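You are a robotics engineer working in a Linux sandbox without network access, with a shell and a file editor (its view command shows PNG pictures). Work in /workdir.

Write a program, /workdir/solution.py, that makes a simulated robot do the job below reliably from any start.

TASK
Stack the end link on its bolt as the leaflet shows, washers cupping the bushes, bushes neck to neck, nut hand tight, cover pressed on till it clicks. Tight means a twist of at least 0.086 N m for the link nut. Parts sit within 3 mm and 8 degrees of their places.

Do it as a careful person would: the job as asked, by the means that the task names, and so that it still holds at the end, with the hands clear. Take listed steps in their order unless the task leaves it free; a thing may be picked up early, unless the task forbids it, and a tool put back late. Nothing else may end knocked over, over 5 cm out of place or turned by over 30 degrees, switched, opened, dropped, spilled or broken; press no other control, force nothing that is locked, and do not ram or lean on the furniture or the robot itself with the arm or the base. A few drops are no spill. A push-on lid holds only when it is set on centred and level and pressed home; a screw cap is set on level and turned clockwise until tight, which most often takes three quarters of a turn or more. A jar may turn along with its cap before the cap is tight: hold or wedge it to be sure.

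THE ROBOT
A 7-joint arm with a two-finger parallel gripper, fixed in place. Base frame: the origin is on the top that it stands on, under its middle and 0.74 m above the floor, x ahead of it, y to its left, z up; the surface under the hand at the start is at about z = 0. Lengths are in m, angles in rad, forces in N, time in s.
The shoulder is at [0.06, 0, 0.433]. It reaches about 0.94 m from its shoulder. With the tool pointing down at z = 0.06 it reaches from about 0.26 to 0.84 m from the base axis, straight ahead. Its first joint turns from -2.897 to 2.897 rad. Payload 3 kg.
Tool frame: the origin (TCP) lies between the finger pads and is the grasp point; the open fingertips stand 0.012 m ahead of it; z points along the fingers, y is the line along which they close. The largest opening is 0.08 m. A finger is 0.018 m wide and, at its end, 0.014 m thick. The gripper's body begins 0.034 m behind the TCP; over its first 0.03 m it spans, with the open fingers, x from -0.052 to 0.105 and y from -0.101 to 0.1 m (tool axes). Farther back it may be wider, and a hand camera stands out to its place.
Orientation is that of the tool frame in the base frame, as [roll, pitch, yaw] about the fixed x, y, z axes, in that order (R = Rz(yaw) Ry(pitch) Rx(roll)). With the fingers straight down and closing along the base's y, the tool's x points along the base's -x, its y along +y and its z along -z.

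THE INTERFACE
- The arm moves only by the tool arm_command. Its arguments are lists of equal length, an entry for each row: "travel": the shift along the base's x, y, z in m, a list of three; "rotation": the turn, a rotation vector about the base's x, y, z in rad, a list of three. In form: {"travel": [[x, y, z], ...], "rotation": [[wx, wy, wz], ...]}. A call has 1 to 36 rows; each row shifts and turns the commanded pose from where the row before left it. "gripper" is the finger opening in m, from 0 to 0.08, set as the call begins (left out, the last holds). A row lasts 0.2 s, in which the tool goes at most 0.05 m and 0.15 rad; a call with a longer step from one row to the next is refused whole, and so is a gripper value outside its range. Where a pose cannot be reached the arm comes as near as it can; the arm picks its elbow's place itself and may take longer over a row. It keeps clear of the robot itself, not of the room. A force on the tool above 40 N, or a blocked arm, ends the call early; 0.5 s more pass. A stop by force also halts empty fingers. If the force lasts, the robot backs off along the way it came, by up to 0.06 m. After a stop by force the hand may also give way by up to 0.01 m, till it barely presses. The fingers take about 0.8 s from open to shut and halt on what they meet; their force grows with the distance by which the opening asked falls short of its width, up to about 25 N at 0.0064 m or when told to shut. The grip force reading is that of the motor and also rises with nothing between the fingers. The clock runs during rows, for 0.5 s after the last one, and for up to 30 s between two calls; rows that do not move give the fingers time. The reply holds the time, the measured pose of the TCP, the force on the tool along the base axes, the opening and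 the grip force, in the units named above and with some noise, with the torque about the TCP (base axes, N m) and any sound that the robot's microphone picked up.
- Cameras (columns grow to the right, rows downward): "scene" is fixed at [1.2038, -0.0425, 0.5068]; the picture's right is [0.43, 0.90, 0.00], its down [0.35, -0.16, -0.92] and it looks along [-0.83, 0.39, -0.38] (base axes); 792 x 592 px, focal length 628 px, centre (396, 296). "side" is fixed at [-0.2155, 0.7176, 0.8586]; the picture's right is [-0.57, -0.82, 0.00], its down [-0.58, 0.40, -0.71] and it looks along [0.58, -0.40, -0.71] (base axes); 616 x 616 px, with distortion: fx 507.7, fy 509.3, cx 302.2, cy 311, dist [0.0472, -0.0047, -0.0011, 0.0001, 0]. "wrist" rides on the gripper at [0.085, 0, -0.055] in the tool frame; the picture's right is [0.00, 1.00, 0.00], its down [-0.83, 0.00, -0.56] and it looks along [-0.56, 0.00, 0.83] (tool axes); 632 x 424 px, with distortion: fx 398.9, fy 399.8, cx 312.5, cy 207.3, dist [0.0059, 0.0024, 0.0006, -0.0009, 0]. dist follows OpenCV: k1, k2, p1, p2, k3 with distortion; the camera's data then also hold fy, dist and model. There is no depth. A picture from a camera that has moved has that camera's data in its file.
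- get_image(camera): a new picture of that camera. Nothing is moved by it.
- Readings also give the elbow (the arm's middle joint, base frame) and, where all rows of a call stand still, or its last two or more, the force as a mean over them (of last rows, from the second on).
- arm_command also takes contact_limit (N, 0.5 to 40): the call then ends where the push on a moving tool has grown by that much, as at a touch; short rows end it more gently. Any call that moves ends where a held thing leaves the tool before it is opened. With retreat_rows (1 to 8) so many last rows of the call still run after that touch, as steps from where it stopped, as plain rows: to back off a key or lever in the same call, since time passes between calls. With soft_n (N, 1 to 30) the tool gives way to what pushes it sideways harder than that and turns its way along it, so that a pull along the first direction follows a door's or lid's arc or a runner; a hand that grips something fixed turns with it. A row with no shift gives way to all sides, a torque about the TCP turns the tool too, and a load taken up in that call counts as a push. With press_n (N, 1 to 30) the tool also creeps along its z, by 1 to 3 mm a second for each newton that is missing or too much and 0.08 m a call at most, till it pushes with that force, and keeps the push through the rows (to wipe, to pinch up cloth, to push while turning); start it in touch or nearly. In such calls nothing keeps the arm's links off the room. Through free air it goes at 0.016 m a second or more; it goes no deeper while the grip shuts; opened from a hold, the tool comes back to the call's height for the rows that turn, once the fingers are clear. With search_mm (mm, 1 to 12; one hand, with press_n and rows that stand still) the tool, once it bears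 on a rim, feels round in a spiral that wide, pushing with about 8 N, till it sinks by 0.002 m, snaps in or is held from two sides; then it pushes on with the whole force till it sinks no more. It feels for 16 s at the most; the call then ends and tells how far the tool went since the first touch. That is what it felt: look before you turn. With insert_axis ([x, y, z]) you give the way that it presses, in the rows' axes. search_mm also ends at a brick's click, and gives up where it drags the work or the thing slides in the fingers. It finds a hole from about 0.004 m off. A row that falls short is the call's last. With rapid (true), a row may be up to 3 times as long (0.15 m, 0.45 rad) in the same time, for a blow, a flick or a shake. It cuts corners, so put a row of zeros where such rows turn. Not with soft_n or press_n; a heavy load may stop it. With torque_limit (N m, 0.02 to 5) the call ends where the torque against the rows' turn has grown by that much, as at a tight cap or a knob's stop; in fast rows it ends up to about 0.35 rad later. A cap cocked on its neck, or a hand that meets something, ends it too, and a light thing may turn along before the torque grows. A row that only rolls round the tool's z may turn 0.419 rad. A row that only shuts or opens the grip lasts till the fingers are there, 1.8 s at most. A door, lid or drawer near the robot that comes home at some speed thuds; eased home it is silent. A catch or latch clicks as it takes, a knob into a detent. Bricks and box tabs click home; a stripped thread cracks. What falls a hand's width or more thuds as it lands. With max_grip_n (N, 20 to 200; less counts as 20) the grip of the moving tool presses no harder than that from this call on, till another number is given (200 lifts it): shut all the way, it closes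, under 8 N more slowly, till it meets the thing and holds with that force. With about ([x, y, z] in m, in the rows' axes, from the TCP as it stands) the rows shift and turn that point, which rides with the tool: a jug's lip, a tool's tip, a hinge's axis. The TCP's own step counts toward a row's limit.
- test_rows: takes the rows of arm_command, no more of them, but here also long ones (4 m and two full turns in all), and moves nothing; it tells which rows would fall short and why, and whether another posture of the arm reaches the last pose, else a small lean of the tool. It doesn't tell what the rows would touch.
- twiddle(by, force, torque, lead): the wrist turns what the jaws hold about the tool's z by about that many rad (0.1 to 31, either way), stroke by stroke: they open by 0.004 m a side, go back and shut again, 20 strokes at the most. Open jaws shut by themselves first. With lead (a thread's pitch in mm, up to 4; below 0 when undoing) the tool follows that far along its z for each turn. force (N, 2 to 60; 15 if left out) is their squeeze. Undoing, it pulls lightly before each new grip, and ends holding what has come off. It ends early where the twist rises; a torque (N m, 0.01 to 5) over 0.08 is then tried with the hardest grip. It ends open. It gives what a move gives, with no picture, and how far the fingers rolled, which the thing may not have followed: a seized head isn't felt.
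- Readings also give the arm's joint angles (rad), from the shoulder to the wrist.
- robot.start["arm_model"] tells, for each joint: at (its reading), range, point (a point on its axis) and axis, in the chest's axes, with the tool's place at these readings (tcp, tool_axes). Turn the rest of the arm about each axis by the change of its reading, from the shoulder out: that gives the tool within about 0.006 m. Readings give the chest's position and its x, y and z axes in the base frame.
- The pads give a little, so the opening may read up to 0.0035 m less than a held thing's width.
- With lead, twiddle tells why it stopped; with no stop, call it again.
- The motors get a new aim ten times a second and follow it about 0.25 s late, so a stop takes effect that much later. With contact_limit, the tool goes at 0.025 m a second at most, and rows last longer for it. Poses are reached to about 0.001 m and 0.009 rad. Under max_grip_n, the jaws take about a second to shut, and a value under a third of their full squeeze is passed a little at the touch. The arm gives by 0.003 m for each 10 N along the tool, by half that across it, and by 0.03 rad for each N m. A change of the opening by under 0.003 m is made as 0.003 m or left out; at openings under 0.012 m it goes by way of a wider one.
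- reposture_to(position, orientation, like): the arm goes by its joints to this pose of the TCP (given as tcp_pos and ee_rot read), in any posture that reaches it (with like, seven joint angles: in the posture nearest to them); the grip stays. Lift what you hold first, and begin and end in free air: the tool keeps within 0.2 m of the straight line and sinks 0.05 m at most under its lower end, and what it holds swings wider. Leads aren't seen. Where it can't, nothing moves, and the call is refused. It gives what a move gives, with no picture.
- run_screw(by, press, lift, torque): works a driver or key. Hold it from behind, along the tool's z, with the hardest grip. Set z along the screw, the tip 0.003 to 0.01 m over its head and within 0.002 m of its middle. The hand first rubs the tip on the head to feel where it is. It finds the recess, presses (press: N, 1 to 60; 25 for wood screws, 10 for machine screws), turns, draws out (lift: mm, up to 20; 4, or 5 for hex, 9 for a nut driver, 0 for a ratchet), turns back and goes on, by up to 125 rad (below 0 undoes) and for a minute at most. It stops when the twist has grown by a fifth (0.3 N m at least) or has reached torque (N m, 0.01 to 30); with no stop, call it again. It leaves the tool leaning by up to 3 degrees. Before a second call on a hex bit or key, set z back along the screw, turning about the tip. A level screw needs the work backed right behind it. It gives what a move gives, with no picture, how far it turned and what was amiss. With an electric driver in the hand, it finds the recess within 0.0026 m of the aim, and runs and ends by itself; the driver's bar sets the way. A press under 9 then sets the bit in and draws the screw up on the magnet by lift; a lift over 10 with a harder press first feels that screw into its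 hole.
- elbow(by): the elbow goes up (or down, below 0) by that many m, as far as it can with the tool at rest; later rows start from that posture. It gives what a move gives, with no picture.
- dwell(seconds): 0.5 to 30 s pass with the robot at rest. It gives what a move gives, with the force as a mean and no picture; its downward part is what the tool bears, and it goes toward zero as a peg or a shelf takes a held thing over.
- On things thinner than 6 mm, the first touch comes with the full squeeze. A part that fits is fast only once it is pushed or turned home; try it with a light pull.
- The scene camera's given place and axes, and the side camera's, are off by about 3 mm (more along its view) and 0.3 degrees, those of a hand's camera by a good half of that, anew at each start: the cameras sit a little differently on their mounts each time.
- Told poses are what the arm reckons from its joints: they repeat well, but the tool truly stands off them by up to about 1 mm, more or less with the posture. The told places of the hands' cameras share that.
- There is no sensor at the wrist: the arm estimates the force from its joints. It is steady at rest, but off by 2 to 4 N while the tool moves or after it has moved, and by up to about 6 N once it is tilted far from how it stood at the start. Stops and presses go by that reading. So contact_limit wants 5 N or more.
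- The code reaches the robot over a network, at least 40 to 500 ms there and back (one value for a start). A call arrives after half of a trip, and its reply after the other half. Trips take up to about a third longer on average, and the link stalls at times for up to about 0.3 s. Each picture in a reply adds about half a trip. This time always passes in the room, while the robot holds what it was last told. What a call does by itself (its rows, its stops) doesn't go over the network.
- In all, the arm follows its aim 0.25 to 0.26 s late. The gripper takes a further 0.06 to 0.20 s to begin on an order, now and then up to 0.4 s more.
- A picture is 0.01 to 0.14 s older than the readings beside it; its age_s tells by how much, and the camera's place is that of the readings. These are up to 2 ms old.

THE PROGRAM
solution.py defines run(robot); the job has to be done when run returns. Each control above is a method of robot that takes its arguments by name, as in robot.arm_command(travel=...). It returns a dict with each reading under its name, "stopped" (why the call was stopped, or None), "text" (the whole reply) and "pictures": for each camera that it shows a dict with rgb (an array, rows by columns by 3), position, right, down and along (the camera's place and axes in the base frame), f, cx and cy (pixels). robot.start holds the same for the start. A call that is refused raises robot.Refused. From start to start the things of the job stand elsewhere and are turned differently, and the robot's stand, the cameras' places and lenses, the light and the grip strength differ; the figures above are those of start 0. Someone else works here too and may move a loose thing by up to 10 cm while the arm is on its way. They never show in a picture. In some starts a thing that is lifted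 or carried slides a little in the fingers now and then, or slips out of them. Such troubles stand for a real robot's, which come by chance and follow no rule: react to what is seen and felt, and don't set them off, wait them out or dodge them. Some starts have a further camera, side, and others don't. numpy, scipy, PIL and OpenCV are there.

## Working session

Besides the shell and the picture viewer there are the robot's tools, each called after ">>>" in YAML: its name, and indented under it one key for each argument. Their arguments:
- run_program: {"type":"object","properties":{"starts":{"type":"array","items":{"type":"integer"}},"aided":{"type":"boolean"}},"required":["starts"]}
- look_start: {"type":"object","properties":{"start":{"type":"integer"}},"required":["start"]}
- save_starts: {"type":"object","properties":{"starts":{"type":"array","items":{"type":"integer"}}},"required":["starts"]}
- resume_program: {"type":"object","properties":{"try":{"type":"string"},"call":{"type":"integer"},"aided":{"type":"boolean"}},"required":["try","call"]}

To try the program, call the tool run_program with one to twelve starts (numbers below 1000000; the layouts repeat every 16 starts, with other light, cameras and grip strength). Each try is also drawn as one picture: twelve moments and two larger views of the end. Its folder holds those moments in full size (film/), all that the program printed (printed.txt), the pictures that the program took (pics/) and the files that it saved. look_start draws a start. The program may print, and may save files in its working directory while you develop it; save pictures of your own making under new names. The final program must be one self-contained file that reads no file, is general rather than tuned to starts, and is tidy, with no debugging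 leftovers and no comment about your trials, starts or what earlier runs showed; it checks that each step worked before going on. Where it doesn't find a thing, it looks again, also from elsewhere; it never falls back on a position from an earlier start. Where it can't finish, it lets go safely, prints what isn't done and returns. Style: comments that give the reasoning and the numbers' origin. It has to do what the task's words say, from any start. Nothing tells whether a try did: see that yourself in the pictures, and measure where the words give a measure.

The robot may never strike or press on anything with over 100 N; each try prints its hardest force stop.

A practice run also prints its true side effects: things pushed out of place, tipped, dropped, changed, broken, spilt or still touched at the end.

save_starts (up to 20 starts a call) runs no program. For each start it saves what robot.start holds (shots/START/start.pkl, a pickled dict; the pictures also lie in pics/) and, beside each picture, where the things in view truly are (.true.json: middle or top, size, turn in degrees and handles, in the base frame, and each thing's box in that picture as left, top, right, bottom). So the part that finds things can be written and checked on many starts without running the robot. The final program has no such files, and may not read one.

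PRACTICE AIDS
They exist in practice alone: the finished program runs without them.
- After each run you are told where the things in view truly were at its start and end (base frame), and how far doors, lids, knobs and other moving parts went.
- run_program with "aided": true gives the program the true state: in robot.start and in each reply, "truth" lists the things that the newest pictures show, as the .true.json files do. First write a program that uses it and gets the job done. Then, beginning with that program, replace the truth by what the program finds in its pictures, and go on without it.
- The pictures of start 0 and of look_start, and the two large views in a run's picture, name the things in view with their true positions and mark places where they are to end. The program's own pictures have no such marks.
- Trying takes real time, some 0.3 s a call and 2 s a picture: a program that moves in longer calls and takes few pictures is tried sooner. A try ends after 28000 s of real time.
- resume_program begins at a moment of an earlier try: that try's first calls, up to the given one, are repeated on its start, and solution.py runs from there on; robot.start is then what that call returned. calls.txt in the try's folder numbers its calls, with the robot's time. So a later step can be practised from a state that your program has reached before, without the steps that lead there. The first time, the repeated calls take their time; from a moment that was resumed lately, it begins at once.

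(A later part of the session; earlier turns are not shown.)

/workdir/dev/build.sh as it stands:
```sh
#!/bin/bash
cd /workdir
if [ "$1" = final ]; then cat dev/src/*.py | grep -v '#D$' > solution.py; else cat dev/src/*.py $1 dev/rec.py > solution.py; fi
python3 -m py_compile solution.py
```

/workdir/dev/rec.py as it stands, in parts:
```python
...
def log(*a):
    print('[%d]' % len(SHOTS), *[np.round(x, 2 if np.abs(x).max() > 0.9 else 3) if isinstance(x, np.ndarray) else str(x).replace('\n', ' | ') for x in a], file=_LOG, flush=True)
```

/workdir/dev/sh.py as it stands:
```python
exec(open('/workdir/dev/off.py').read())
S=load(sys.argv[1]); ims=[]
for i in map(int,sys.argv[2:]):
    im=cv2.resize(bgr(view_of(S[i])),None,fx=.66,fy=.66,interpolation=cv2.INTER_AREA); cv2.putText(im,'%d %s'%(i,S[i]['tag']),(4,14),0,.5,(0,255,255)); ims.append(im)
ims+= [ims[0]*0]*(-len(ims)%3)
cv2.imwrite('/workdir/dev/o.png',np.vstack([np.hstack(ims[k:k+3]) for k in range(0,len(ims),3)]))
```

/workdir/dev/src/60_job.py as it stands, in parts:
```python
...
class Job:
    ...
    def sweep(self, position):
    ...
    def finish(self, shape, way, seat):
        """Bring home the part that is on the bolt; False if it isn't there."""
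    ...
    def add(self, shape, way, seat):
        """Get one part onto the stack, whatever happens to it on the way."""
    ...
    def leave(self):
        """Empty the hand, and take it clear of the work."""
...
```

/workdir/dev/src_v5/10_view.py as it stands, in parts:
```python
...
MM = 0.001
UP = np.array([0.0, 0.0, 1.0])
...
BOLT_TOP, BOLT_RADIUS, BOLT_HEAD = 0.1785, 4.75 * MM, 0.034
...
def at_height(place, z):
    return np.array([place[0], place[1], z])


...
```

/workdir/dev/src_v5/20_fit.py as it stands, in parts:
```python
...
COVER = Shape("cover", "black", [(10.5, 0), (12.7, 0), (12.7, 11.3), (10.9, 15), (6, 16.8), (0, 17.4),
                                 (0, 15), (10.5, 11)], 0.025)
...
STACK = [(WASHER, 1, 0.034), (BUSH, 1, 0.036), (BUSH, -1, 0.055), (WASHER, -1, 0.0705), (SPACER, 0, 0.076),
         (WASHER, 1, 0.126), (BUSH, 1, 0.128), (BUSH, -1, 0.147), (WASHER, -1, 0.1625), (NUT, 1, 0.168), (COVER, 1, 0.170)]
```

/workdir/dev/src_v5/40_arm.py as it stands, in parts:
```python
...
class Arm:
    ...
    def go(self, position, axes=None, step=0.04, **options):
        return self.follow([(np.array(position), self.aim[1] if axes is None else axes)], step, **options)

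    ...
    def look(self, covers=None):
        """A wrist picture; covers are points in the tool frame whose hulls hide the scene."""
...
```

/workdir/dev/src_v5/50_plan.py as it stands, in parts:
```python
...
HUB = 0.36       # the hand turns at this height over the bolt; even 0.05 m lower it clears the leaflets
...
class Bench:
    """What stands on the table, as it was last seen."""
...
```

```bash
cd /workdir; cat > dev/hook_askew.py <<'E'

CAP = 2600
def run(robot):
    job = Job(robot); arm = job.arm
    arm.mount = np.array([0.0007761750448589746, 0.00012462469403733476, 0.0028461391044952425, -0.0033954829952407574, -0.0018255697024181072, 0.00176356253133611])
    arm.camera_shift, arm.wood = np.array([0.97, -0.39, 0.04]) * MM, np.array([0.17592477798461914, 0.2942337989807129])
    bolt = np.array([0.50009, -0.25975, 0.0])
    arm.go(at_height(bolt, HUB))
    job.bench = Bench(job.sweep(at_height(bolt, HUB)), bolt); job.tip = bolt + (0.08894 + BOLT_TOP / 2) * UP
    job.bench.wanted, job.bench.stack_top, job.bench.parts = [COVER], 0.179, []
    job.at_bolt = True
    try:
        print(job.finish(*STACK[-1]))
    except Setback as s:
        log("SETBACK", s); arm.look(covers=[])
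    job.add(*STACK[-1]); print("done")
    job.leave(); arm.look()
E
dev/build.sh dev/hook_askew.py
```

```text
(no output)
```

>>> resume_program:
  try: "026_start195"
  call: 609

```text
start 195: the program ran to its end; ended at 1333 s after 114 calls; force stops 0; side effects: none; picture: runs/027_start195/film.png
truly, at the start (base frame, m): cup washer middle [0.168, -0.39, 0.033], turned -19.0 degrees; link bush middle [0.361, -0.415, 0.01], turned 10.0 degrees; link bush middle [0.782, -0.36, 0.01], turned -13.0 degrees; cup washer middle [0.189, -0.329, 0.029], turned -19.0 degrees; link spacer middle [0.665, -0.205, 0.025], turned -94.0 degrees; cup washer middle [0.274, -0.359, 0.033], turned -19.0 degrees; link bush middle [0.604, -0.179, 0.01], turned 62.0 degrees; link bush middle [0.625, -0.28, 0.01], turned 3.0 degrees; cup washer middle [0.253, -0.419, 0.029], turned -19.0 degrees; link nut middle [0.716, -0.151, 0.006], turned -25.0 degrees; nut cover middle [0.541, -0.312, 0.009], turned -63.0 degrees; washer board middle [0.221, -0.374, 0.018], turned -19.0 degrees
truly, at the end (base frame, m): cup washer middle [0.5, -0.26, 0.129], turned 40.0 degrees; link bush middle [0.5, -0.26, 0.156], turned 150.0 degrees; link bush middle [0.5, -0.26, 0.064], turned -20.0 degrees; cup washer middle [0.5, -0.26, 0.165], turned 32.0 degrees; link spacer middle [0.5, -0.26, 0.101], turned -105.0 degrees; cup washer middle [0.5, -0.26, 0.037], turned 1.0 degrees; link bush middle [0.5, -0.259, 0.045], turned 47.0 degrees; link bush middle [0.5, -0.26, 0.137], turned -51.0 degrees; cup washer middle [0.501, -0.26, 0.073], turned 10.0 degrees; link nut middle [0.5, -0.26, 0.173], turned -77.0 degrees; nut cover middle [0.5, -0.26, 0.178],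 turned -1.0 degrees; leaflet middle [0.387, 0.029, 0.133], turned 0.0 degrees
done
```

```bash
cd /workdir; cut -c1-200 runs/027_start195/log.txt; python3 dev/sh.py 027_start195 7 8 9 10 -4 -3
```

```text
[7] survey [ 0.224 -0.373  0.018] [[[0.664, -0.043], [0.82, -0.036]], [[0.184, -0.066], [0.596, -0.066]]]
[7]     cover [ 0.45  -0.241  0.006] [ 0.  0. -1.] 0.55 0.77
[9] on bolt cover 3.8 [ 0.007 -0.272] [-0.12 -1.9 ] 0.76 1.30 first 0.25 0.24
[9] SETBACK the cover would not sit level
[10] put down [ 0.428 -0.42   0.014] twist 2.0 lean -0.06 level -0.06 gap 30
[18] survey [ 0.223 -0.374  0.018] [[[0.664, -0.043], [0.82, -0.036]], [[0.184, -0.066], [0.596, -0.066]], [[0.656, 0.144], [0.659, -0.044]]]
[18]     cover [ 0.43  -0.418  0.006] [ 0. -0.  1.] 0.99 1.79
[18] plan cover 1 [ 0.43  -0.418  0.006] twist 0.8 lean 0.00 gap 16 [115.  96.  80.  66.  57.  53.  50.] 1238.2
[19] look 1 cover [ 430.85 -416.94    7.84] [0.5  0.8  2.21] [ 0. -0.  1.] 0.92 1.52
[20] look 2 cover [ 430.74 -416.89    7.97] [-0.106  0.049  0.13 ] [ 0. -0.  1.] 0.91 1.43
[20] replan twist 0.8 lean 0.00 gap 16
[21] look 3 cover [ 430.38 -416.93    8.54] [-0.361 -0.034  0.573] [ 0. -0.  1.] 0.91 1.31
[21] gripped 0.0247 35.7 [0.24 0.   6.06] level -0.00 [-0.8, 0.9, 0.2]
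[23] hold [0.24 0.   6.06] change [ 0.639  0.017 -0.294] [ 0.     0.003 -0.   ] 0.78 1.35 stayed 1.35
[23] line [0.597 0.08 ] 0.53
[23] reply 1295.3 [ 501.2 -259.3  185.7] None stopped in row 9: the force on the tool changed by as much as was asked; the commanded pose now lies on the ro [-0.6, 0.7, 1.3] 0.0247
[23] tip [ 0.22  0.22 -6.96] [-0.6, 0.7, 1.3]
[25] on bolt cover 1.1 [0. 0.] [0.377 0.227] 0.89 1.44 first 0.89 1.44
[25] press 12 0.2003 [-4.0, 1.9, 12.3]
[25] press 18 0.2002 [-5.8, 3.1, 17.9]
[25] press 24 0.2001 [-5.3, 2.5, 22.4]
[25] reply 1324.8 [ 499.3 -260.5  199.1] snap None [-7.2, 3.8, 26.0] 0.0
[25] press 30 0.1991 [-7.2, 3.8, 26.0]
```

View /workdir/dev/o.png

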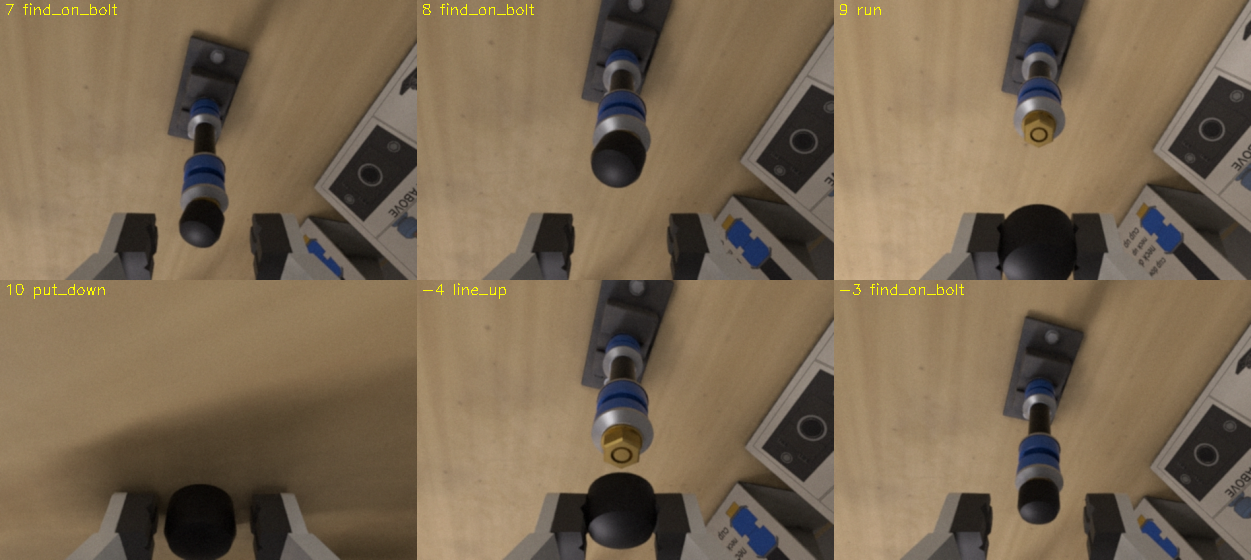

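```bash
cd /workdir; dev/build.sh
```

```text
(no output)
```

>>> run_program:
  starts: [207,208,209,210,211,212,213,214,215,216]

```text
start 207: the program ran to its end; ended at 1340 s after 590 calls; force stops 0; side effects: none; picture: runs/028_start207/film.png
truly, at the start (base frame, m): 
truly, at the end (base frame, m): cup washer middle [0.291, 0.449, 0.129], turned -118.0 degrees; link bush middle [0.29, 0.45, 0.137], turned 164.0 degrees; link bush middle [0.291, 0.45, 0.156], turned -55.0 degrees; cup washer middle [0.291, 0.45, 0.165], turned -107.0 degrees; link spacer middle [0.29, 0.45, 0.101], turned -21.0 degrees; cup washer middle [0.29, 0.45, 0.037], turned -80.0 degrees; link bush middle [0.291, 0.45, 0.045], turned 20.0 degrees; link bush middle [0.291, 0.45, 0.064], turned -71.0 degrees; cup washer middle [0.291, 0.45, 0.073], turned -114.0 degrees; link nut middle [0.29, 0.45, 0.173], turned -78.0 degrees; nut cover middle [0.29, 0.45, 0.178], turned 28.0 degrees; washer board middle [0.248, 0.648, 0.018], turned -94.0 degrees; leaflet middle [0.584, 0.611, 0.133], turned -84.0 degrees
Done: the link is stacked, the nut is tight and the cover has clicked.

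start 208: the program ran to its end; ended at 1088 s after 569 calls; force stops 0; side effects: none; picture: runs/028_start208/film.png
truly, at the start (base frame, m): cup washer middle [0.214, 0.247, 0.033], turned -14.0 degrees; link bush middle [0.602, 0.425, 0.01], turned -1.0 degrees; link bush middle [0.686, 0.137, 0.01], turned -20.0 degrees; cup washer middle [0.23, 0.309, 0.029], turned -14.0 degrees; link spacer middle [0.67, 0.314, 0.025], turned -134.0 degrees; cup washer middle [0.317, 0.287, 0.033], turned -14.0 degrees; link bush middle [0.449, 0.402, 0.01], turned 142.0 degrees; link bush middle [0.656, 0.269, 0.01], turned 4.0 degrees; cup washer middle [0.301, 0.225, 0.029], turned -14.0 degrees; link nut middle [0.527, 0.138, 0.006], turned -154.0 degrees; nut cover middle [0.721, 0.371, 0.009], turned -50.0 degrees
truly, at the end (base frame, m): cup washer middle [0.449, 0.29, 0.129], turned -36.0 degrees; link bush middle [0.45, 0.29, 0.137], turned -3.0 degrees; link bush middle [0.45, 0.29, 0.156], turned 6.0 degrees; cup washer middle [0.451, 0.29, 0.165], turned -39.0 degrees; link spacer middle [0.45, 0.289, 0.101], turned -124.0 degrees; cup washer middle [0.45, 0.29, 0.037], turned -62.0 degrees; link bush middle [0.45, 0.29, 0.045], turned 133.0 degrees; link bush middle [0.45, 0.29, 0.064], turned 13.0 degrees; cup washer middle [0.451, 0.29, 0.073], turned -44.0 degrees; link nut middle [0.45, 0.29, 0.173], turned -69.0 degrees; nut cover middle [0.45, 0.29, 0.178], turned -44.0 degrees; leaflet middle [0.343, 0.54, 0.133], turned -1.0 degrees; washer board middle [0.266, 0.267, 0.018], turned -14.0 degrees
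Done: the link is stacked, the nut is tight and the cover has clicked.

start 209: the program ran to its end; ended at 1068 s after 550 calls; force stops 0; side effects: none; picture: runs/028_start209/film.png
truly, at the start (base frame, m): 
truly, at the end (base frame, m): cup washer middle [0.559, 0.149, 0.129], turned 165.0 degrees; link bush middle [0.559, 0.148, 0.137], turned 39.0 degrees; link bush middle [0.558, 0.149, 0.156], turned -117.0 degrees; cup washer middle [0.559, 0.148, 0.073], turned 175.0 degrees; link spacer middle [0.558, 0.148, 0.101], turned 88.0 degrees; cup washer middle [0.559, 0.148, 0.037], turned -156.0 degrees; link bush middle [0.559, 0.148, 0.046], turned -36.0 degrees; link bush middle [0.559, 0.148, 0.064], turned -91.0 degrees; cup washer middle [0.559, 0.149, 0.165], turned 160.0 degrees; link nut middle [0.559, 0.148, 0.173], turned 32.0 degrees; nut cover middle [0.559, 0.148, 0.178], turned -107.0 degrees; leaflet middle [0.857, 0.061, 0.133], turned -136.0 degrees; washer board middle [0.566, 0.383, 0.018], turned -174.0 degrees
Done: the link is stacked, the nut is tight and the cover has clicked.

start 210: the program ran to its end; ended at 1085 s after 519 calls; force stops 1, the hardest at 40 N; side effects: none; picture: runs/028_start210/film.png
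truly, at the start (base frame, m): cup washer middle [0.522, 0.387, 0.033], turned -132.0 degrees; link bush middle [0.515, 0.183, 0.01], turned 74.0 degrees; link bush middle [0.336, -0.155, 0.01], turned -114.0 degrees; cup washer middle [0.569, 0.345, 0.029], turned -132.0 degrees; link spacer middle [0.452, -0.073, 0.025], turned 40.0 degrees; cup washer middle [0.51, 0.278, 0.033], turned -132.0 degrees; link bush middle [0.468, -0.135, 0.01], turned -179.0 degrees; link bush middle [0.362, -0.06, 0.01], turned -156.0 degrees; cup washer middle [0.462, 0.32, 0.029], turned -132.0 degrees; link nut middle [0.407, 0.157, 0.006], turned 47.0 degrees; nut cover middle [0.254, -0.158, 0.009], turned 160.0 degrees
truly, at the end (base frame, m): cup washer middle [0.452, 0.042, 0.129], turned -167.0 degrees; link bush middle [0.453, 0.042, 0.045], turned 58.0 degrees; link bush middle [0.453, 0.042, 0.156], turned -79.0 degrees; cup washer middle [0.453, 0.043, 0.165], turned -160.0 degrees; link spacer middle [0.453, 0.043, 0.101], turned 53.0 degrees; cup washer middle [0.453, 0.042, 0.037], turned -177.0 degrees; link bush middle [0.452, 0.043, 0.137], turned -151.0 degrees; link bush middle [0.453, 0.042, 0.064], turned -134.0 degrees; cup washer middle [0.453, 0.042, 0.073], turned -164.0 degrees; link nut middle [0.453, 0.042, 0.173], turned 21.0 degrees; nut cover middle [0.453, 0.042, 0.178], turned -154.0 degrees; leaflet middle [0.738, -0.106, 0.133], turned -135.0 degrees
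Done: the link is stacked, the nut is tight and the cover has clicked.

start 211: the program ran to its end; ended at 1269 s after 555 calls; force stops 0; side effects: none; picture: runs/028_start211/film.png
truly, at the start (base frame, m): cup washer middle [0.168, -0.39, 0.033], turned -19.0 degrees; link bush middle [0.361, -0.415, 0.01], turned 10.0 degrees; link bush middle [0.782, -0.36, 0.01], turned -13.0 degrees; cup washer middle [0.189, -0.329, 0.029], turned -19.0 degrees; link spacer middle [0.665, -0.206, 0.025], turned -94.0 degrees; cup washer middle [0.274, -0.359, 0.033], turned -19.0 degrees; link bush middle [0.604, -0.179, 0.01], turned 62.0 degrees; link bush middle [0.625, -0.28, 0.01], turned 3.0 degrees; cup washer middle [0.253, -0.419, 0.029], turned -19.0 degrees; link nut middle [0.716, -0.151, 0.006], turned -25.0 degrees; nut cover middle [0.541, -0.312, 0.009], turned -63.0 degrees; leaflet middle [0.387, 0.029, 0.133], turned 0.0 degrees
truly, at the end (base frame, m): cup washer middle [0.499, -0.26, 0.129], turned 25.0 degrees; link bush middle [0.5, -0.26, 0.137], turned 31.0 degrees; link bush middle [0.5, -0.26, 0.156], turned -18.0 degrees; cup washer middle [0.5, -0.261, 0.165], turned 18.0 degrees; link spacer middle [0.5, -0.26, 0.101], turned -106.0 degrees; cup washer middle [0.5, -0.26, 0.037], turned 11.0 degrees; link bush middle [0.5, -0.26, 0.045], turned 64.0 degrees; link bush middle [0.5, -0.26, 0.064], turned 2.0 degrees; cup washer middle [0.5, -0.261, 0.073], turned 16.0 degrees; link nut middle [0.5, -0.26, 0.173], turned -77.0 degrees; nut cover middle [0.5, -0.26, 0.178], turned -60.0 degrees; leaflet middle [0.387, 0.029, 0.133], turned 0.0 degrees
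Done: the link is stacked, the nut is tight and the cover has clicked.

start 212: the program ran to its end; ended at 1163 s after 542 calls; force stops 0; side effects: none; picture: runs/028_start212/film.png
truly, at the start (base frame, m): cup washer middle [0.816, 0.328, 0.033], turned -160.0 degrees; link bush middle [0.631, 0.111, 0.01], turned 78.0 degrees; link bush middle [0.39, -0.026, 0.01], turned -152.0 degrees; cup washer middle [0.838, 0.267, 0.029], turned -160.0 degrees; link spacer middle [0.392, 0.047, 0.025], turned -140.0 degrees; cup washer middle [0.754, 0.237, 0.033], turned -160.0 degrees; link bush middle [0.597, 0.261, 0.01], turned 21.0 degrees; link bush middle [0.469, 0.048, 0.01], turned -165.0 degrees; cup washer middle [0.732, 0.297, 0.029], turned -160.0 degrees; link nut middle [0.525, -0.101, 0.006], turned 37.0 degrees; nut cover middle [0.449, 0.199, 0.009], turned -178.0 degrees
truly, at the end (base frame, m): cup washer middle [0.559, 0.149, 0.129], turned -173.0 degrees; link bush middle [0.559, 0.148, 0.045], turned 102.0 degrees; link bush middle [0.558, 0.149, 0.156], turned -132.0 degrees; cup washer middle [0.558, 0.148, 0.165], turned -163.0 degrees; link spacer middle [0.558, 0.148, 0.101], turned -132.0 degrees; cup washer middle [0.559, 0.149, 0.037], turned 137.0 degrees; link bush middle [0.558, 0.148, 0.137], turned 10.0 degrees; link bush middle [0.559, 0.148, 0.064], turned -152.0 degrees; cup washer middle [0.559, 0.148, 0.073], turned -158.0 degrees; link nut middle [0.559, 0.148, 0.173], turned 31.0 degrees; nut cover middle [0.559, 0.148, 0.178], turned 169.0 degrees; leaflet middle [0.847, 0.012, 0.133], turned -131.0 degrees; washer board middle [0.785, 0.282, 0.018], turned -160.0 degrees
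Done: the link is stacked, the nut is tight and the cover has clicked.

start 213: the program ran to its end; ended at 1027 s after 642 calls; force stops 0; side effects: none; picture: runs/028_start213/film.png
truly, at the start (base frame, m): cup washer middle [0.22, 0.296, 0.033], turned -28.0 degrees; link bush middle [0.477, 0.133, 0.01], turned 127.0 degrees; link bush middle [0.698, 0.192, 0.01], turned 14.0 degrees; cup washer middle [0.249, 0.352, 0.029], turned -28.0 degrees; link spacer middle [0.593, 0.152, 0.025], turned 84.0 degrees; cup washer middle [0.329, 0.311, 0.033], turned -28.0 degrees; link bush middle [0.508, 0.19, 0.01], turned 72.0 degrees; link bush middle [0.626, 0.338, 0.01], turned -19.0 degrees; cup washer middle [0.299, 0.254, 0.029], turned -28.0 degrees; link nut middle [0.656, 0.467, 0.006], turned -32.0 degrees; nut cover middle [0.807, 0.168, 0.009], turned 116.0 degrees; leaflet middle [0.329, 0.51, 0.133], turned 1.0 degrees; washer board middle [0.274, 0.303, 0.018], turned -28.0 degrees
truly, at the end (base frame, m): cup washer middle [0.5, 0.239, 0.128], turned -61.0 degrees; link bush middle [0.5, 0.24, 0.137], turned 138.0 degrees; link bush middle [0.5, 0.24, 0.156], turned 26.0 degrees; cup washer middle [0.5, 0.239, 0.165], turned -63.0 degrees; link spacer middle [0.5, 0.239, 0.101], turned 101.0 degrees; cup washer middle [0.5, 0.24, 0.037], turned -48.0 degrees; link bush middle [0.5, 0.24, 0.045], turned 84.0 degrees; link bush middle [0.5, 0.24, 0.064], turned -22.0 degrees; cup washer middle [0.5, 0.24, 0.073], turned -45.0 degrees; link nut middle [0.681, 0.529, 0.006], turned -31.0 degrees; nut cover middle [0.807, 0.168, 0.009], turned 116.0 degrees; leaflet middle [0.329, 0.51, 0.133], turned 1.0 degrees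; washer board middle [0.274, 0.303, 0.018], turned -28.0 degrees
Not done: the nut can't be reached. Still to go on the bolt: nut, cover

start 214: the program ran to its end; ended at 1031 s after 551 calls; force stops 0; side effects: none; picture: runs/028_start214/film.png
truly, at the start (base frame, m): cup washer middle [0.669, -0.102, 0.033], turned 153.0 degrees; link bush middle [0.424, -0.343, 0.01], turned 155.0 degrees; link bush middle [0.318, -0.184, 0.01], turned -153.0 degrees; cup washer middle [0.64, -0.159, 0.029], turned 153.0 degrees; link spacer middle [0.254, -0.339, 0.025], turned 37.0 degrees; cup washer middle [0.56, -0.118, 0.033], turned 153.0 degrees; link bush middle [0.504, -0.3, 0.01], turned 63.0 degrees; link bush middle [0.278, -0.275, 0.01], turned -149.0 degrees; cup washer middle [0.589, -0.061, 0.029], turned 153.0 degrees; link nut middle [0.179, -0.242, 0.006], turned 154.0 degrees; nut cover middle [0.316, -0.356, 0.009], turned 180.0 degrees
truly, at the end (base frame, m): cup washer middle [0.45, -0.239, 0.129], turned 119.0 degrees; link bush middle [0.45, -0.239, 0.137], turned 166.0 degrees; link bush middle [0.45, -0.239, 0.064], turned -146.0 degrees; cup washer middle [0.45, -0.239, 0.073], turned 129.0 degrees; link spacer middle [0.45, -0.24, 0.101], turned 64.0 degrees; cup washer middle [0.45, -0.24, 0.037], turned 134.0 degrees; link bush middle [0.451, -0.24, 0.046], turned 62.0 degrees; link bush middle [0.45, -0.24, 0.156], turned -130.0 degrees; cup washer middle [0.45, -0.24, 0.165], turned 126.0 degrees; link nut middle [0.45, -0.24, 0.173], turned 169.0 degrees; nut cover middle [0.45, -0.24, 0.178], turned -155.0 degrees; leaflet middle [0.557, -0.514, 0.133], turned -178.0 degrees; washer board middle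 [0.614, -0.11, 0.018], turned 153.0 degrees
Done: the link is stacked, the nut is tight and the cover has clicked.

start 215: the program ran to its end; ended at 1217 s after 553 calls; force stops 0; side effects: none; picture: runs/028_start215/film.png
truly, at the start (base frame, m): cup washer middle [0.622, 0.28, 0.033], turned -140.0 degrees; link bush middle [0.276, -0.054, 0.01], turned -169.0 degrees; link bush middle [0.273, -0.132, 0.01], turned -135.0 degrees; cup washer middle [0.663, 0.231, 0.029], turned -140.0 degrees; link spacer middle [0.455, -0.076, 0.025], turned -59.0 degrees; cup washer middle [0.594, 0.173, 0.033], turned -140.0 degrees; link bush middle [0.36, 0.128, 0.01], turned 40.0 degrees; link bush middle [0.308, 0.065, 0.01], turned -161.0 degrees; cup washer middle [0.552, 0.223, 0.029], turned -140.0 degrees; link nut middle [0.237, -0.191, 0.006], turned 112.0 degrees; nut cover middle [0.44, 0.094, 0.009], turned -34.0 degrees; side view leaflet middle [0.467, -0.376, 0.133], turned -140.0 degrees
truly, at the end (base frame, m): cup washer middle [0.452, 0.042, 0.129], turned -163.0 degrees; link bush middle [0.452, 0.042, 0.137], turned -147.0 degrees; link bush middle [0.452, 0.042, 0.156], turned -97.0 degrees; cup washer middle [0.453, 0.043, 0.165], turned -156.0 degrees; link spacer middle [0.453, 0.042, 0.101], turned -43.0 degrees; cup washer middle [0.453, 0.043, 0.037], turned -148.0 degrees; link bush middle [0.453, 0.042, 0.045], turned 25.0 degrees; link bush middle [0.453, 0.042, 0.064], turned -175.0 degrees; cup washer middle [0.453, 0.042, 0.073], turned -164.0 degrees; link nut middle [0.453, 0.042, 0.173], turned -100.0 degrees; nut cover middle [0.453, 0.042, 0.178], turned -42.0 degrees; leaflet middle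 [0.74, -0.102, 0.133], turned -137.0 degrees; washer board middle [0.608, 0.227, 0.018], turned -140.0 degrees
Done: the link is stacked, the nut is tight and the cover has clicked.

start 216: the program ran to its end; ended at 1084 s after 591 calls; force stops 0; side effects: none; picture: runs/028_start216/film.png
truly, at the start (base frame, m): cup washer middle [0.745, -0.255, 0.033], turned 155.0 degrees; link bush middle [0.338, -0.37, 0.01], turned -113.0 degrees; link bush middle [0.12, -0.189, 0.01], turned 162.0 degrees; cup washer middle [0.718, -0.313, 0.029], turned 155.0 degrees; link spacer middle [0.458, -0.421, 0.025], turned -179.0 degrees; cup washer middle [0.636, -0.275, 0.033], turned 155.0 degrees; link bush middle [0.004, -0.304, 0.01], turned -145.0 degrees; link bush middle [0.311, -0.267, 0.01], turned 170.0 degrees; cup washer middle [0.663, -0.217, 0.029], turned 155.0 degrees; link nut middle [0.278, -0.364, 0.006], turned -60.0 degrees; nut cover middle [0.238, -0.251, 0.009], turned 172.0 degrees; side view leaflet middle [0.077, -0.574, 0.133], turned 143.0 degrees
truly, at the end (base frame, m): cup washer middle [0.4, -0.289, 0.129], turned 135.0 degrees; link bush middle [0.4, -0.29, 0.045], turned -102.0 degrees; link bush middle [0.4, -0.29, 0.156], turned -167.0 degrees; cup washer middle [0.4, -0.29, 0.165], turned 140.0 degrees; link spacer middle [0.4, -0.29, 0.101], turned -179.0 degrees; cup washer middle [0.4, -0.29, 0.037], turned 144.0 degrees; link bush middle [0.4, -0.29, 0.137], turned -88.0 degrees; link bush middle [0.4, -0.29, 0.064], turned 175.0 degrees; cup washer middle [0.4, -0.289, 0.073], turned 126.0 degrees; link nut middle [0.4, -0.29, 0.173], turned -27.0 degrees; nut cover middle [0.4, -0.29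, 0.178], turned -106.0 degrees; leaflet middle [0.483, -0.588, 0.133], turned -180.0 degrees
Done: the link is stacked, the nut is tight and the cover has clicked.
```

```bash
cd /workdir; grep -n -B8 -A4 "passed its limit" runs/028_start210/log.txt | cut -c1-220; echo ------; head -20 runs/028_start213/log.txt | cut -c1-200; echo ...; sed -n '/plan nut/,$p' runs/028_start213/log.txt | head -70 | cut -c1-200; grep -n "nut" runs/028_start213/log.txt | head -20 | cut -c1-160
```

```text
111-[87] gripped 0.0165 23.7 [-0.17  0.    9.98] level 0.00 [-0.1, 0.6, 0.3]
112-[89] hold [-0.17  0.    9.98] change [-0.677  0.101 -0.068] [ 0.    -0.004  0.034] 0.73 2.17 stayed 2.17
113-[89] line [-0.131 -0.061] 0.73
114-[89] reply 751.9 [452.8  41.4 192. ] None stopped in row 6: the force on the tool changed by as much as was asked; the commanded pose now lies on the ro [0.7, 0.1, 1.0] 0.0165
115-[89] tip [ 0.18 -0.28 -1.56] [0.7, 0.1, 1.0]
116-[91] on bolt nut 8.0 [0. 0.] [0.177 0.005] 0.75 2.01 first 0.34 0.34
117-[91] twiddle [452.5  42.4 186.2] [0.351, 0.119, -0.22, 2.737, 0.117, 0.29, 1.735] fingers rolled: 19.722 | strokes: 7 [-0.02, -0.14, 0.0] 0.0297
118-[93] on bolt nut 3.0 [0. 0.] [-0.056  0.141] 0.70 1.65 first 0.35 0.52
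119:[93] reply 945.2 [452.6  42.7 182.3] None the force on the tool passed its limit at 40 N (the readings are from after the stop); the commanded pose is n [-1.1, 0.5, -1.0] 0.017
120-[93] twiddle [452.6  42.7 182.3] [0.264, 0.129, -0.141, 2.733, 0.042, 0.283, -1.785] fingers rolled: 14.626 | strokes: 7 [-0.13, -0.33, 0.21] 0.017
121-[95] on bolt nut -0.5 [0. 0.] [ 0.001 -0.064] 0.72 1.86 first 0.71 1.85
122-[95] reply 981.7 [452.7  43.  182.5] None the twist at the wrist rose to the torque asked for [0.1, -0.1, 0.3] 0.0297
123-[95] twiddle [452.7  43.  182.5] [0.176, 0.127, -0.059, 2.735, 0.031, 0.278, -1.838] fingers rolled: 0.367 | strokes: 2 | stopped: the twist at the wrist rose to the torque asked for [0.06, -0.2, 0.1] 0.0297
------
[21] calibration [500.69 239.99  89.37] [ 2.24  1.11  0.8  -2.27 -2.48  3.74] 0.6766817273513788 [ 0.821 -0.137  0.643]
[21] survey [0.276 0.304 0.018] [[[0.745, 0.328], [0.905, 0.336]], [[0.117, 0.412], [0.541, 0.42]]]
[21]     bush [0.699 0.192 0.009] [ 0.  0. -1.] 1.00 2.19
[21]     bush [0.509 0.19  0.009] [0. 0. 1.] 1.00 2.00
[21]     bush [0.627 0.338 0.009] [ 0.  0. -1.] 1.00 1.97
[21]     bush [0.478 0.133 0.008] [0. 0. 1.] 1.00 1.97
[21]     washer [0.33  0.311 0.032] [0. 0. 1.] 1.00 1.85
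[21]     washer [0.3   0.255 0.029] [ 0.  0. -1.] 1.00 1.81
[21]     washer [0.22  0.296 0.032] [0. 0. 1.] 1.00 1.72
[21]     cover [0.809 0.167 0.007] [0. 0. 1.] 0.99 1.73
[21]     washer [0.25  0.353 0.029] [ 0.  0. -1.] 1.00 1.69
[21]     nut [0.657 0.467 0.005] [0. 0. 1.] 1.00 1.59
[21]     spacer [0.594 0.152 0.025] [0. 0. 1.] 0.78 1.91
[21] plan washer 1 [0.33  0.311 0.032] twist 0.2 lean 0.00 gap 18 [131. 116. 102.  91.  83.  78.  77.] 54.8
[22] look 1 washer [329.67 311.15  32.6 ] [ 0.064 -0.245  0.699] [0. 0. 1.] 1.00 2.17
[23] look 2 washer [329.8  311.23  32.23] [ 0.129  0.085 -0.366] [0. 0. 1.] 1.00 2.00
[23] replan twist 0.2 lean 0.00 gap 18
[24] look 3 washer [329.68 310.99  32.63] [-0.118 -0.238  0.392] [0. 0. 1.] 1.00 1.94
[24] gripped 0.0313 21.0 [ 0.23 -0.    2.08] level -0.00 [-0.7, -1.5, 2.0]
[26] hold [ 0.23 -0.    2.08] change [-0.102 -0.226  0.073] [-0.    -0.004 -0.   ] 0.82 1.99 stayed 1.99
...
[84] plan nut 1 [0.657 0.467 0.005] twist 2.5 lean -0.40 gap 2 [48. 27. 10.  5.  3.  3.  2.] 646.2
[85] look 1 nut [656.74 466.68   5.93] [-0.32 -0.23  1.3 ] [0. 0. 1.] 1.00 2.12
[86] look 2 nut [656.75 466.77   5.84] [ 0.003  0.087 -0.087] [0. 0. 1.] 0.99 2.13
[86] replan twist 2.6 lean -0.40 gap 3
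[87] look 3 nut [656.73 466.76   5.82] [-0.011 -0.003 -0.019] [0. 0. 1.] 0.99 1.46
[87] SETBACK no nut is where one was seen 669.9
[94] survey [0.277 0.304 0.018] [[[0.745, 0.328], [0.905, 0.336]], [[0.117, 0.412], [0.541, 0.42]]]
[94]     cover [0.809 0.167 0.007] [0. 0. 1.] 0.99 1.73
[94]     nut [0.681 0.527 0.006] [-0.23 -0.28 -0.93] 0.97 1.70
[94] SETBACK the nut can't be reached 701.5
[101] survey [0.276 0.304 0.018] [[[0.745, 0.328], [0.905, 0.336]], [[0.117, 0.412], [0.541, 0.42]]]
[101]     cover [0.809 0.167 0.007] [0. 0. 1.] 0.99 1.73
[101]     nut [0.681 0.527 0.006] [-0.22 -0.28 -0.93] 0.95 1.74
[101] SETBACK the nut can't be reached 724.6
[108] survey [0.276 0.304 0.018] [[[0.745, 0.328], [0.905, 0.336]], [[0.117, 0.412], [0.541, 0.42]]]
[108]     cover [0.809 0.167 0.007] [0. 0. 1.] 0.99 1.73
[108]     nut [0.681 0.527 0.005] [-0.22 -0.26 -0.94] 0.96 1.68
[108] SETBACK the nut can't be reached 746.8
[115] survey [0.276 0.304 0.018] [[[0.745, 0.328], [0.905, 0.336]], [[0.117, 0.412], [0.541, 0.42]]]
[115]     cover [0.809 0.167 0.007] [0. 0. 1.] 0.99 1.73
[115]     nut [0.681 0.527 0.005] [-0.22 -0.28 -0.94] 0.96 1.70
[115] SETBACK the nut can't be reached 769.5
[122] survey [0.277 0.304 0.018] [[[0.745, 0.328], [0.905, 0.336]], [[0.117, 0.412], [0.541, 0.42]]]
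[122]     cover [0.809 0.167 0.007] [0. 0. 1.] 0.99 1.73
[122]     nut [0.681 0.527 0.005] [-0.2  -0.29 -0.93] 0.95 1.69
[122] SETBACK the nut can't be reached 792.0
[129] survey [0.276 0.304 0.018] [[[0.745, 0.328], [0.905, 0.336]], [[0.117, 0.412], [0.541, 0.42]]]
[129]     cover [0.809 0.167 0.007] [0. 0. 1.] 0.99 1.73
[129]     nut [0.681 0.527 0.005] [-0.24 -0.26 -0.93] 0.95 1.71
[129] SETBACK the nut can't be reached 814.6
[136] survey [0.276 0.304 0.018] [[[0.745, 0.328], [0.905, 0.336]], [[0.117, 0.412], [0.541, 0.42]]]
[136]     cover [0.809 0.167 0.007] [0. 0. 1.] 0.99 1.73
[136]     nut [0.682 0.527 0.005] [-0.09 -0.3  -0.95] 0.96 1.67
[136] SETBACK the nut can't be reached 836.3
[143] survey [0.276 0.304 0.018] [[[0.745, 0.328], [0.905, 0.336]], [[0.117, 0.412], [0.541, 0.42]]]
[143]     cover [0.809 0.167 0.007] [0. 0. 1.] 0.99 1.73
[143]     nut [0.681 0.526 0.006] [-0.13 -0.33 -0.93] 0.93 1.65
[143] SETBACK the nut can't be reached 858.7
[150] survey [0.277 0.304 0.018] [[[0.745, 0.328], [0.905, 0.336]], [[0.117, 0.412], [0.541, 0.42]]]
[150]     cover [0.809 0.167 0.007] [0. 0. 1.] 0.99 1.73
[150]     nut [0.681 0.527 0.005] [-0.22 -0.28 -0.93] 0.95 1.67
[150] SETBACK the nut can't be reached 881.2
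[157] survey [0.276 0.304 0.018] [[[0.745, 0.328], [0.905, 0.336]], [[0.117, 0.412], [0.541, 0.42]]]
[157]     cover [0.809 0.167 0.007] [0. 0. 1.] 0.99 1.73
[157]     nut [0.68  0.526 0.006] [-0.22 -0.26 -0.94] 0.96 1.69
[157] SETBACK the nut can't be reached 904.2
[164] survey [0.276 0.304 0.018] [[[0.745, 0.328], [0.905, 0.336]], [[0.117, 0.412], [0.541, 0.42]]]
[164]     cover [0.809 0.167 0.007] [0. 0. 1.] 0.99 1.73
[164]     nut [0.681 0.527 0.006] [-0.23 -0.29 -0.93] 0.97 1.68
[164] SETBACK the nut can't be reached 927.0
[171] survey [0.276 0.304 0.018] [[[0.745, 0.328], [0.905, 0.336]], [[0.117, 0.412], [0.541, 0.42]]]
[171]     cover [0.809 0.167 0.007] [0. 0. 1.] 0.99 1.73
[171]     nut [0.681 0.526 0.006] [-0.21 -0.29 -0.94] 0.97 1.69
[171] SETBACK the nut can't be reached 949.9
[178] survey [0.276 0.304 0.018] [[[0.745, 0.328], [0.905, 0.336]], [[0.117, 0.412], [0.541, 0.42]]]
[178]     cover [0.809 0.167 0.007] [0. 0. 1.] 0.99 1.73
[178]     nut [0.681 0.527 0.005] [-0.23 -0.29 -0.93] 0.93 1.69
[178] SETBACK the nut can't be reached 973.2
[185] survey [0.276 0.304 0.018] [[[0.745, 0.328], [0.905, 0.336]], [[0.117, 0.412], [0.541, 0.42]]]
[185]     cover [0.809 0.167 0.007] [0. 0. 1.] 0.99 1.73
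[185]     nut [0.682 0.528 0.004] [-0.16 -0.29 -0.94] 0.96 1.70
[185] SETBACK the nut can't be reached 996.2
[192] survey [0.277 0.304 0.018] [[[0.745, 0.328], [0.905, 0.336]], [[0.117, 0.412], [0.541, 0.42]]]
[192]     cover [0.809 0.167 0.007] [0. 0. 1.] 0.99 1.73
[192]     nut [0.681 0.527 0.005] [-0.23 -0.28 -0.93] 0.97 1.72
[192] SETBACK the nut can't be reached 1019.4
12:[21]     nut [0.657 0.467 0.005] [0. 0. 1.] 1.00 1.59
107:[84] plan nut 1 [0.657 0.467 0.005] twist 2.5 lean -0.40 gap 2 [48. 27. 10.  5.  3.  3.  2.] 646.2
108:[85] look 1 nut [656.74 466.68   5.93] [-0.32 -0.23  1.3 ] [0. 0. 1.] 1.00 2.12
109:[86] look 2 nut [656.75 466.77   5.84] [ 0.003  0.087 -0.087] [0. 0. 1.] 0.99 2.13
111:[87] look 3 nut [656.73 466.76   5.82] [-0.011 -0.003 -0.019] [0. 0. 1.] 0.99 1.46
112:[87] SETBACK no nut is where one was seen 669.9
115:[94]     nut [0.681 0.527 0.006] [-0.23 -0.28 -0.93] 0.97 1.70
116:[94] SETBACK the nut can't be reached 701.5
119:[101]     nut [0.681 0.527 0.006] [-0.22 -0.28 -0.93] 0.95 1.74
120:[101] SETBACK the nut can't be reached 724.6
123:[108]     nut [0.681 0.527 0.005] [-0.22 -0.26 -0.94] 0.96 1.68
124:[108] SETBACK the nut can't be reached 746.8
127:[115]     nut [0.681 0.527 0.005] [-0.22 -0.28 -0.94] 0.96 1.70
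128:[115] SETBACK the nut can't be reached 769.5
131:[122]     nut [0.681 0.527 0.005] [-0.2  -0.29 -0.93] 0.95 1.69
132:[122] SETBACK the nut can't be reached 792.0
135:[129]     nut [0.681 0.527 0.005] [-0.24 -0.26 -0.93] 0.95 1.71
136:[129] SETBACK the nut can't be reached 814.6
139:[136]     nut [0.682 0.527 0.005] [-0.09 -0.3  -0.95] 0.96 1.67
140:[136] SETBACK the nut can't be reached 836.3
```

View /workdir/runs/028_start213/film.png

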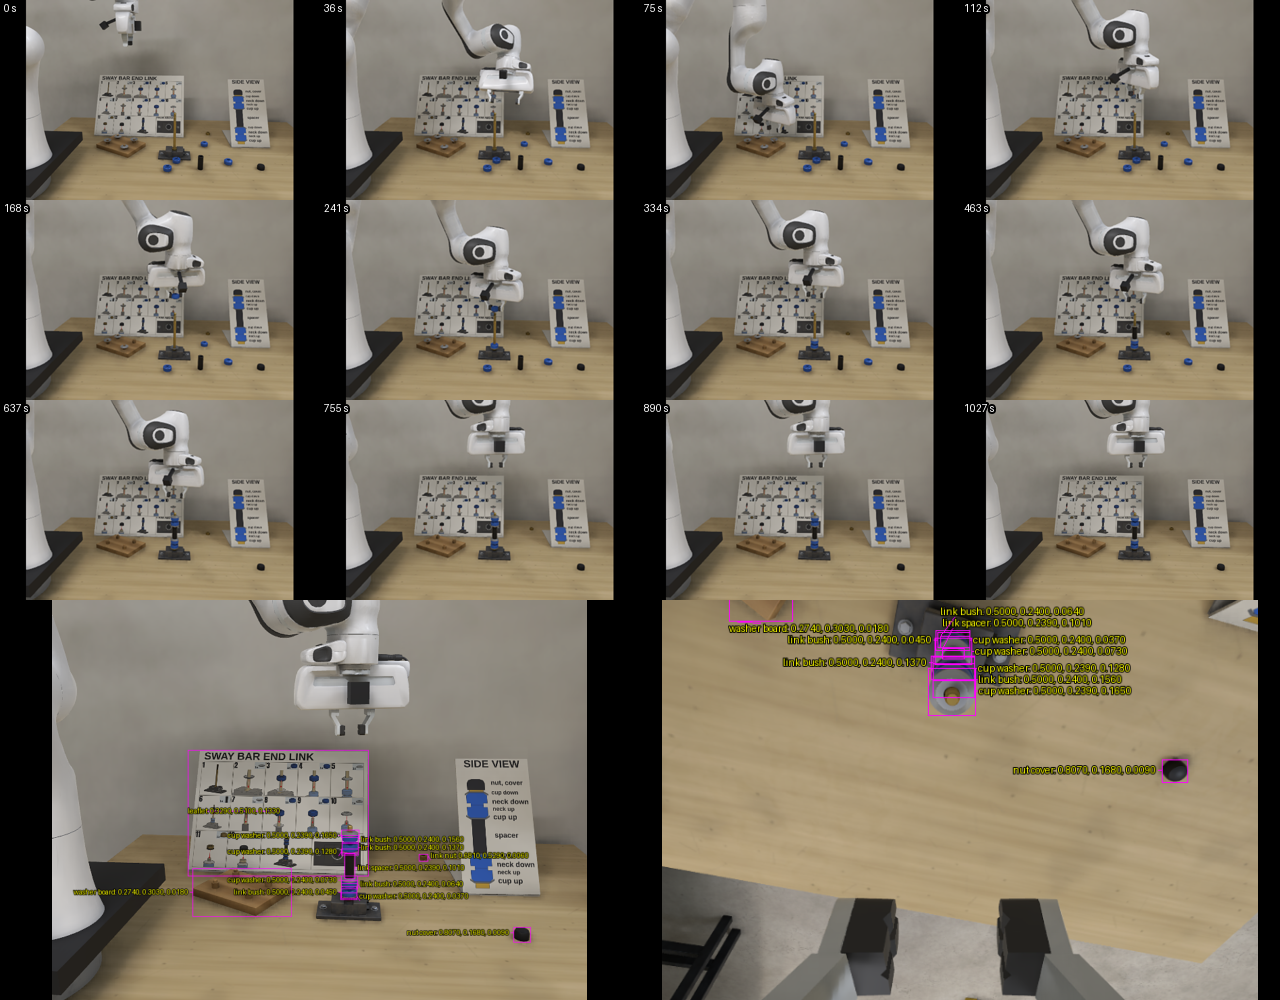

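```bash
cd /workdir; python3 dev/sh.py 028_start213 84 85 86 87 90 93; cat dev/t39.py; cat dev/t21.py | head -40; grep -c "gone" runs/0{16,17,18,26,28}*/log.txt | grep -v ":0" | tr '\n' ' '; grep -h "SETBACK no .* is where" runs/0{14,16,17,18,26,28}*/log.txt | awk '{print $4}' | sort | uniq -c
```

```text
exec(open('/workdir/dev/off.py').read())
import re
chain=Chain(pickle.load(open('/workdir/shots/126/start.pkl','rb')))
def bench_at(run,ends,shape):
    d='/workdir/runs/'+run; S=load(run); L=open(d+'/log.txt').read().split('\n')
    bolt=at_height(np.array(re.search(r'calibration \[([^\]]*)\]','\n'.join(L))[1].split(),float)/1000,0)
    i=[int(re.match(r'\[(\d+)\]',l)[1]) for l in L if re.match(r'\[\d+\] survey',l)][0]
    vs=lambda a,b:[view_of(s,S[i]['wood'],S[i]['mount']) for s in S[a:b]]
    b=Bench(vs(i-21,i),bolt); old=list(b.parts)
    for e in ends: b.survey(vs(e-7,e),shape)
    return b,[p for p in b.parts if p not in old and p.shape is shape]
if __name__=='__main__':
  for run,ends,shape in (('024_start166',[55,214],WASHER),('024_start170',[222],SPACER)):
    b,new=bench_at(run,ends,shape)
    for p in new:
      for insp in (False,True):
        p.inspected=insp; r=plan_grasp(chain,b,p,1 if shape is not SPACER else 0)
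        print(run,p.shape.name,p.position,p.axes[:,2],'%.2f %.2f'%(p.score,p.merit),insp,r and ('twist %.1f lean %.2f gap %.1f'%(r.twist,r.lean,r.gap*1000),r.goal))
exec(open('/workdir/dev/t16.py').read().split("if __name__")[0])
rng=np.random.default_rng(int(sys.argv[1]))
_any=plan_any_grasp; used=[0]
def plan_any_grasp(*a): used[0]=1; return _any(*a)
def lying(shape,ax): return swing(UP,ax)
res={}
for st,B in benches():
  if st>47: break
  for kind in ('sheet','board','plate','onplate','jaw'):
    shape=[BUSH,BUSH,SPACER,WASHER,NUT,COVER][rng.integers(6)]
    side=rng.random()<(0 if shape is WASHER else 1 if shape is SPACER else .6)
    floor=0
    if kind=='sheet':
        s,e,back=B.sheets[rng.integers(len(B.sheets))]; p=s+(e-s)*rng.random(); n=-back
    else:
        mid,ax,half={'board':(B.board[0],B.board[1],BOARD_HALF),'plate':(B.bolt,B.vice_axes,[.06,.032]),'onplate':(B.bolt,B.vice_axes,[.033,.024]),'jaw':(B.bolt,B.vice_axes,[.06,.032])}[kind]
        k=0 if kind=='onplate' else 1 if kind=='jaw' else rng.integers(2); sg=rng.choice([-1,1]); n=ax[:,k]*sg
        p=mid+n*half[k]+ax[:,1-k]*rng.uniform(-1,1)*half[1-k]*(.5 if kind=='jaw' else 1); floor=.01*(kind=='onplate')
    axes=swing(UP,turn(rng.normal()*.3*UP)@np.cross(n,UP)*rng.choice([-1,1])) if side else (np.eye(3) if rng.random()<.5 else FLIP)
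    c=shape.corners@axes.T
    pos=at_height(p+n*(-(c@n).min()+.001),floor-c[:,2].min())
    P=Part(shape,pos,axes); P.score,P.merit,P.inspected=1,2,True
    keep=B.parts; B.parts=[q for q in keep if np.linalg.norm(q.position-pos)>.04 and rng.random()<.6]+[P]; B.stack_top=rng.uniform(.034,.17)
    used[0]=0; t=time.time(); r=plan_grasp(chain,B,P,1 if shape is not SPACER else 0); B.parts=keep
    o='NONE' if r is None else 'any' if used[0] else 'ok'
    res.setdefault(kind,[]).append(o)
    if o!='ok': print(st,kind,shape.name,'side' if side else 'face',pos,'r %.2f'%np.linalg.norm((pos-SHOULDER)[:2]),'bolt %.3f'%np.linalg.norm((pos-B.bolt)[:2]),o,r and '%.1f/%.1f/%d'%(r.twist,r.lean,r.gap*1000),'%.0fs'%(time.time()-t),flush=True)
print({k:{o:v.count(o) for o in set(v)} for k,v in res.items()})
      6 bush
      4 cover
      5 nut
     36 spacer
```

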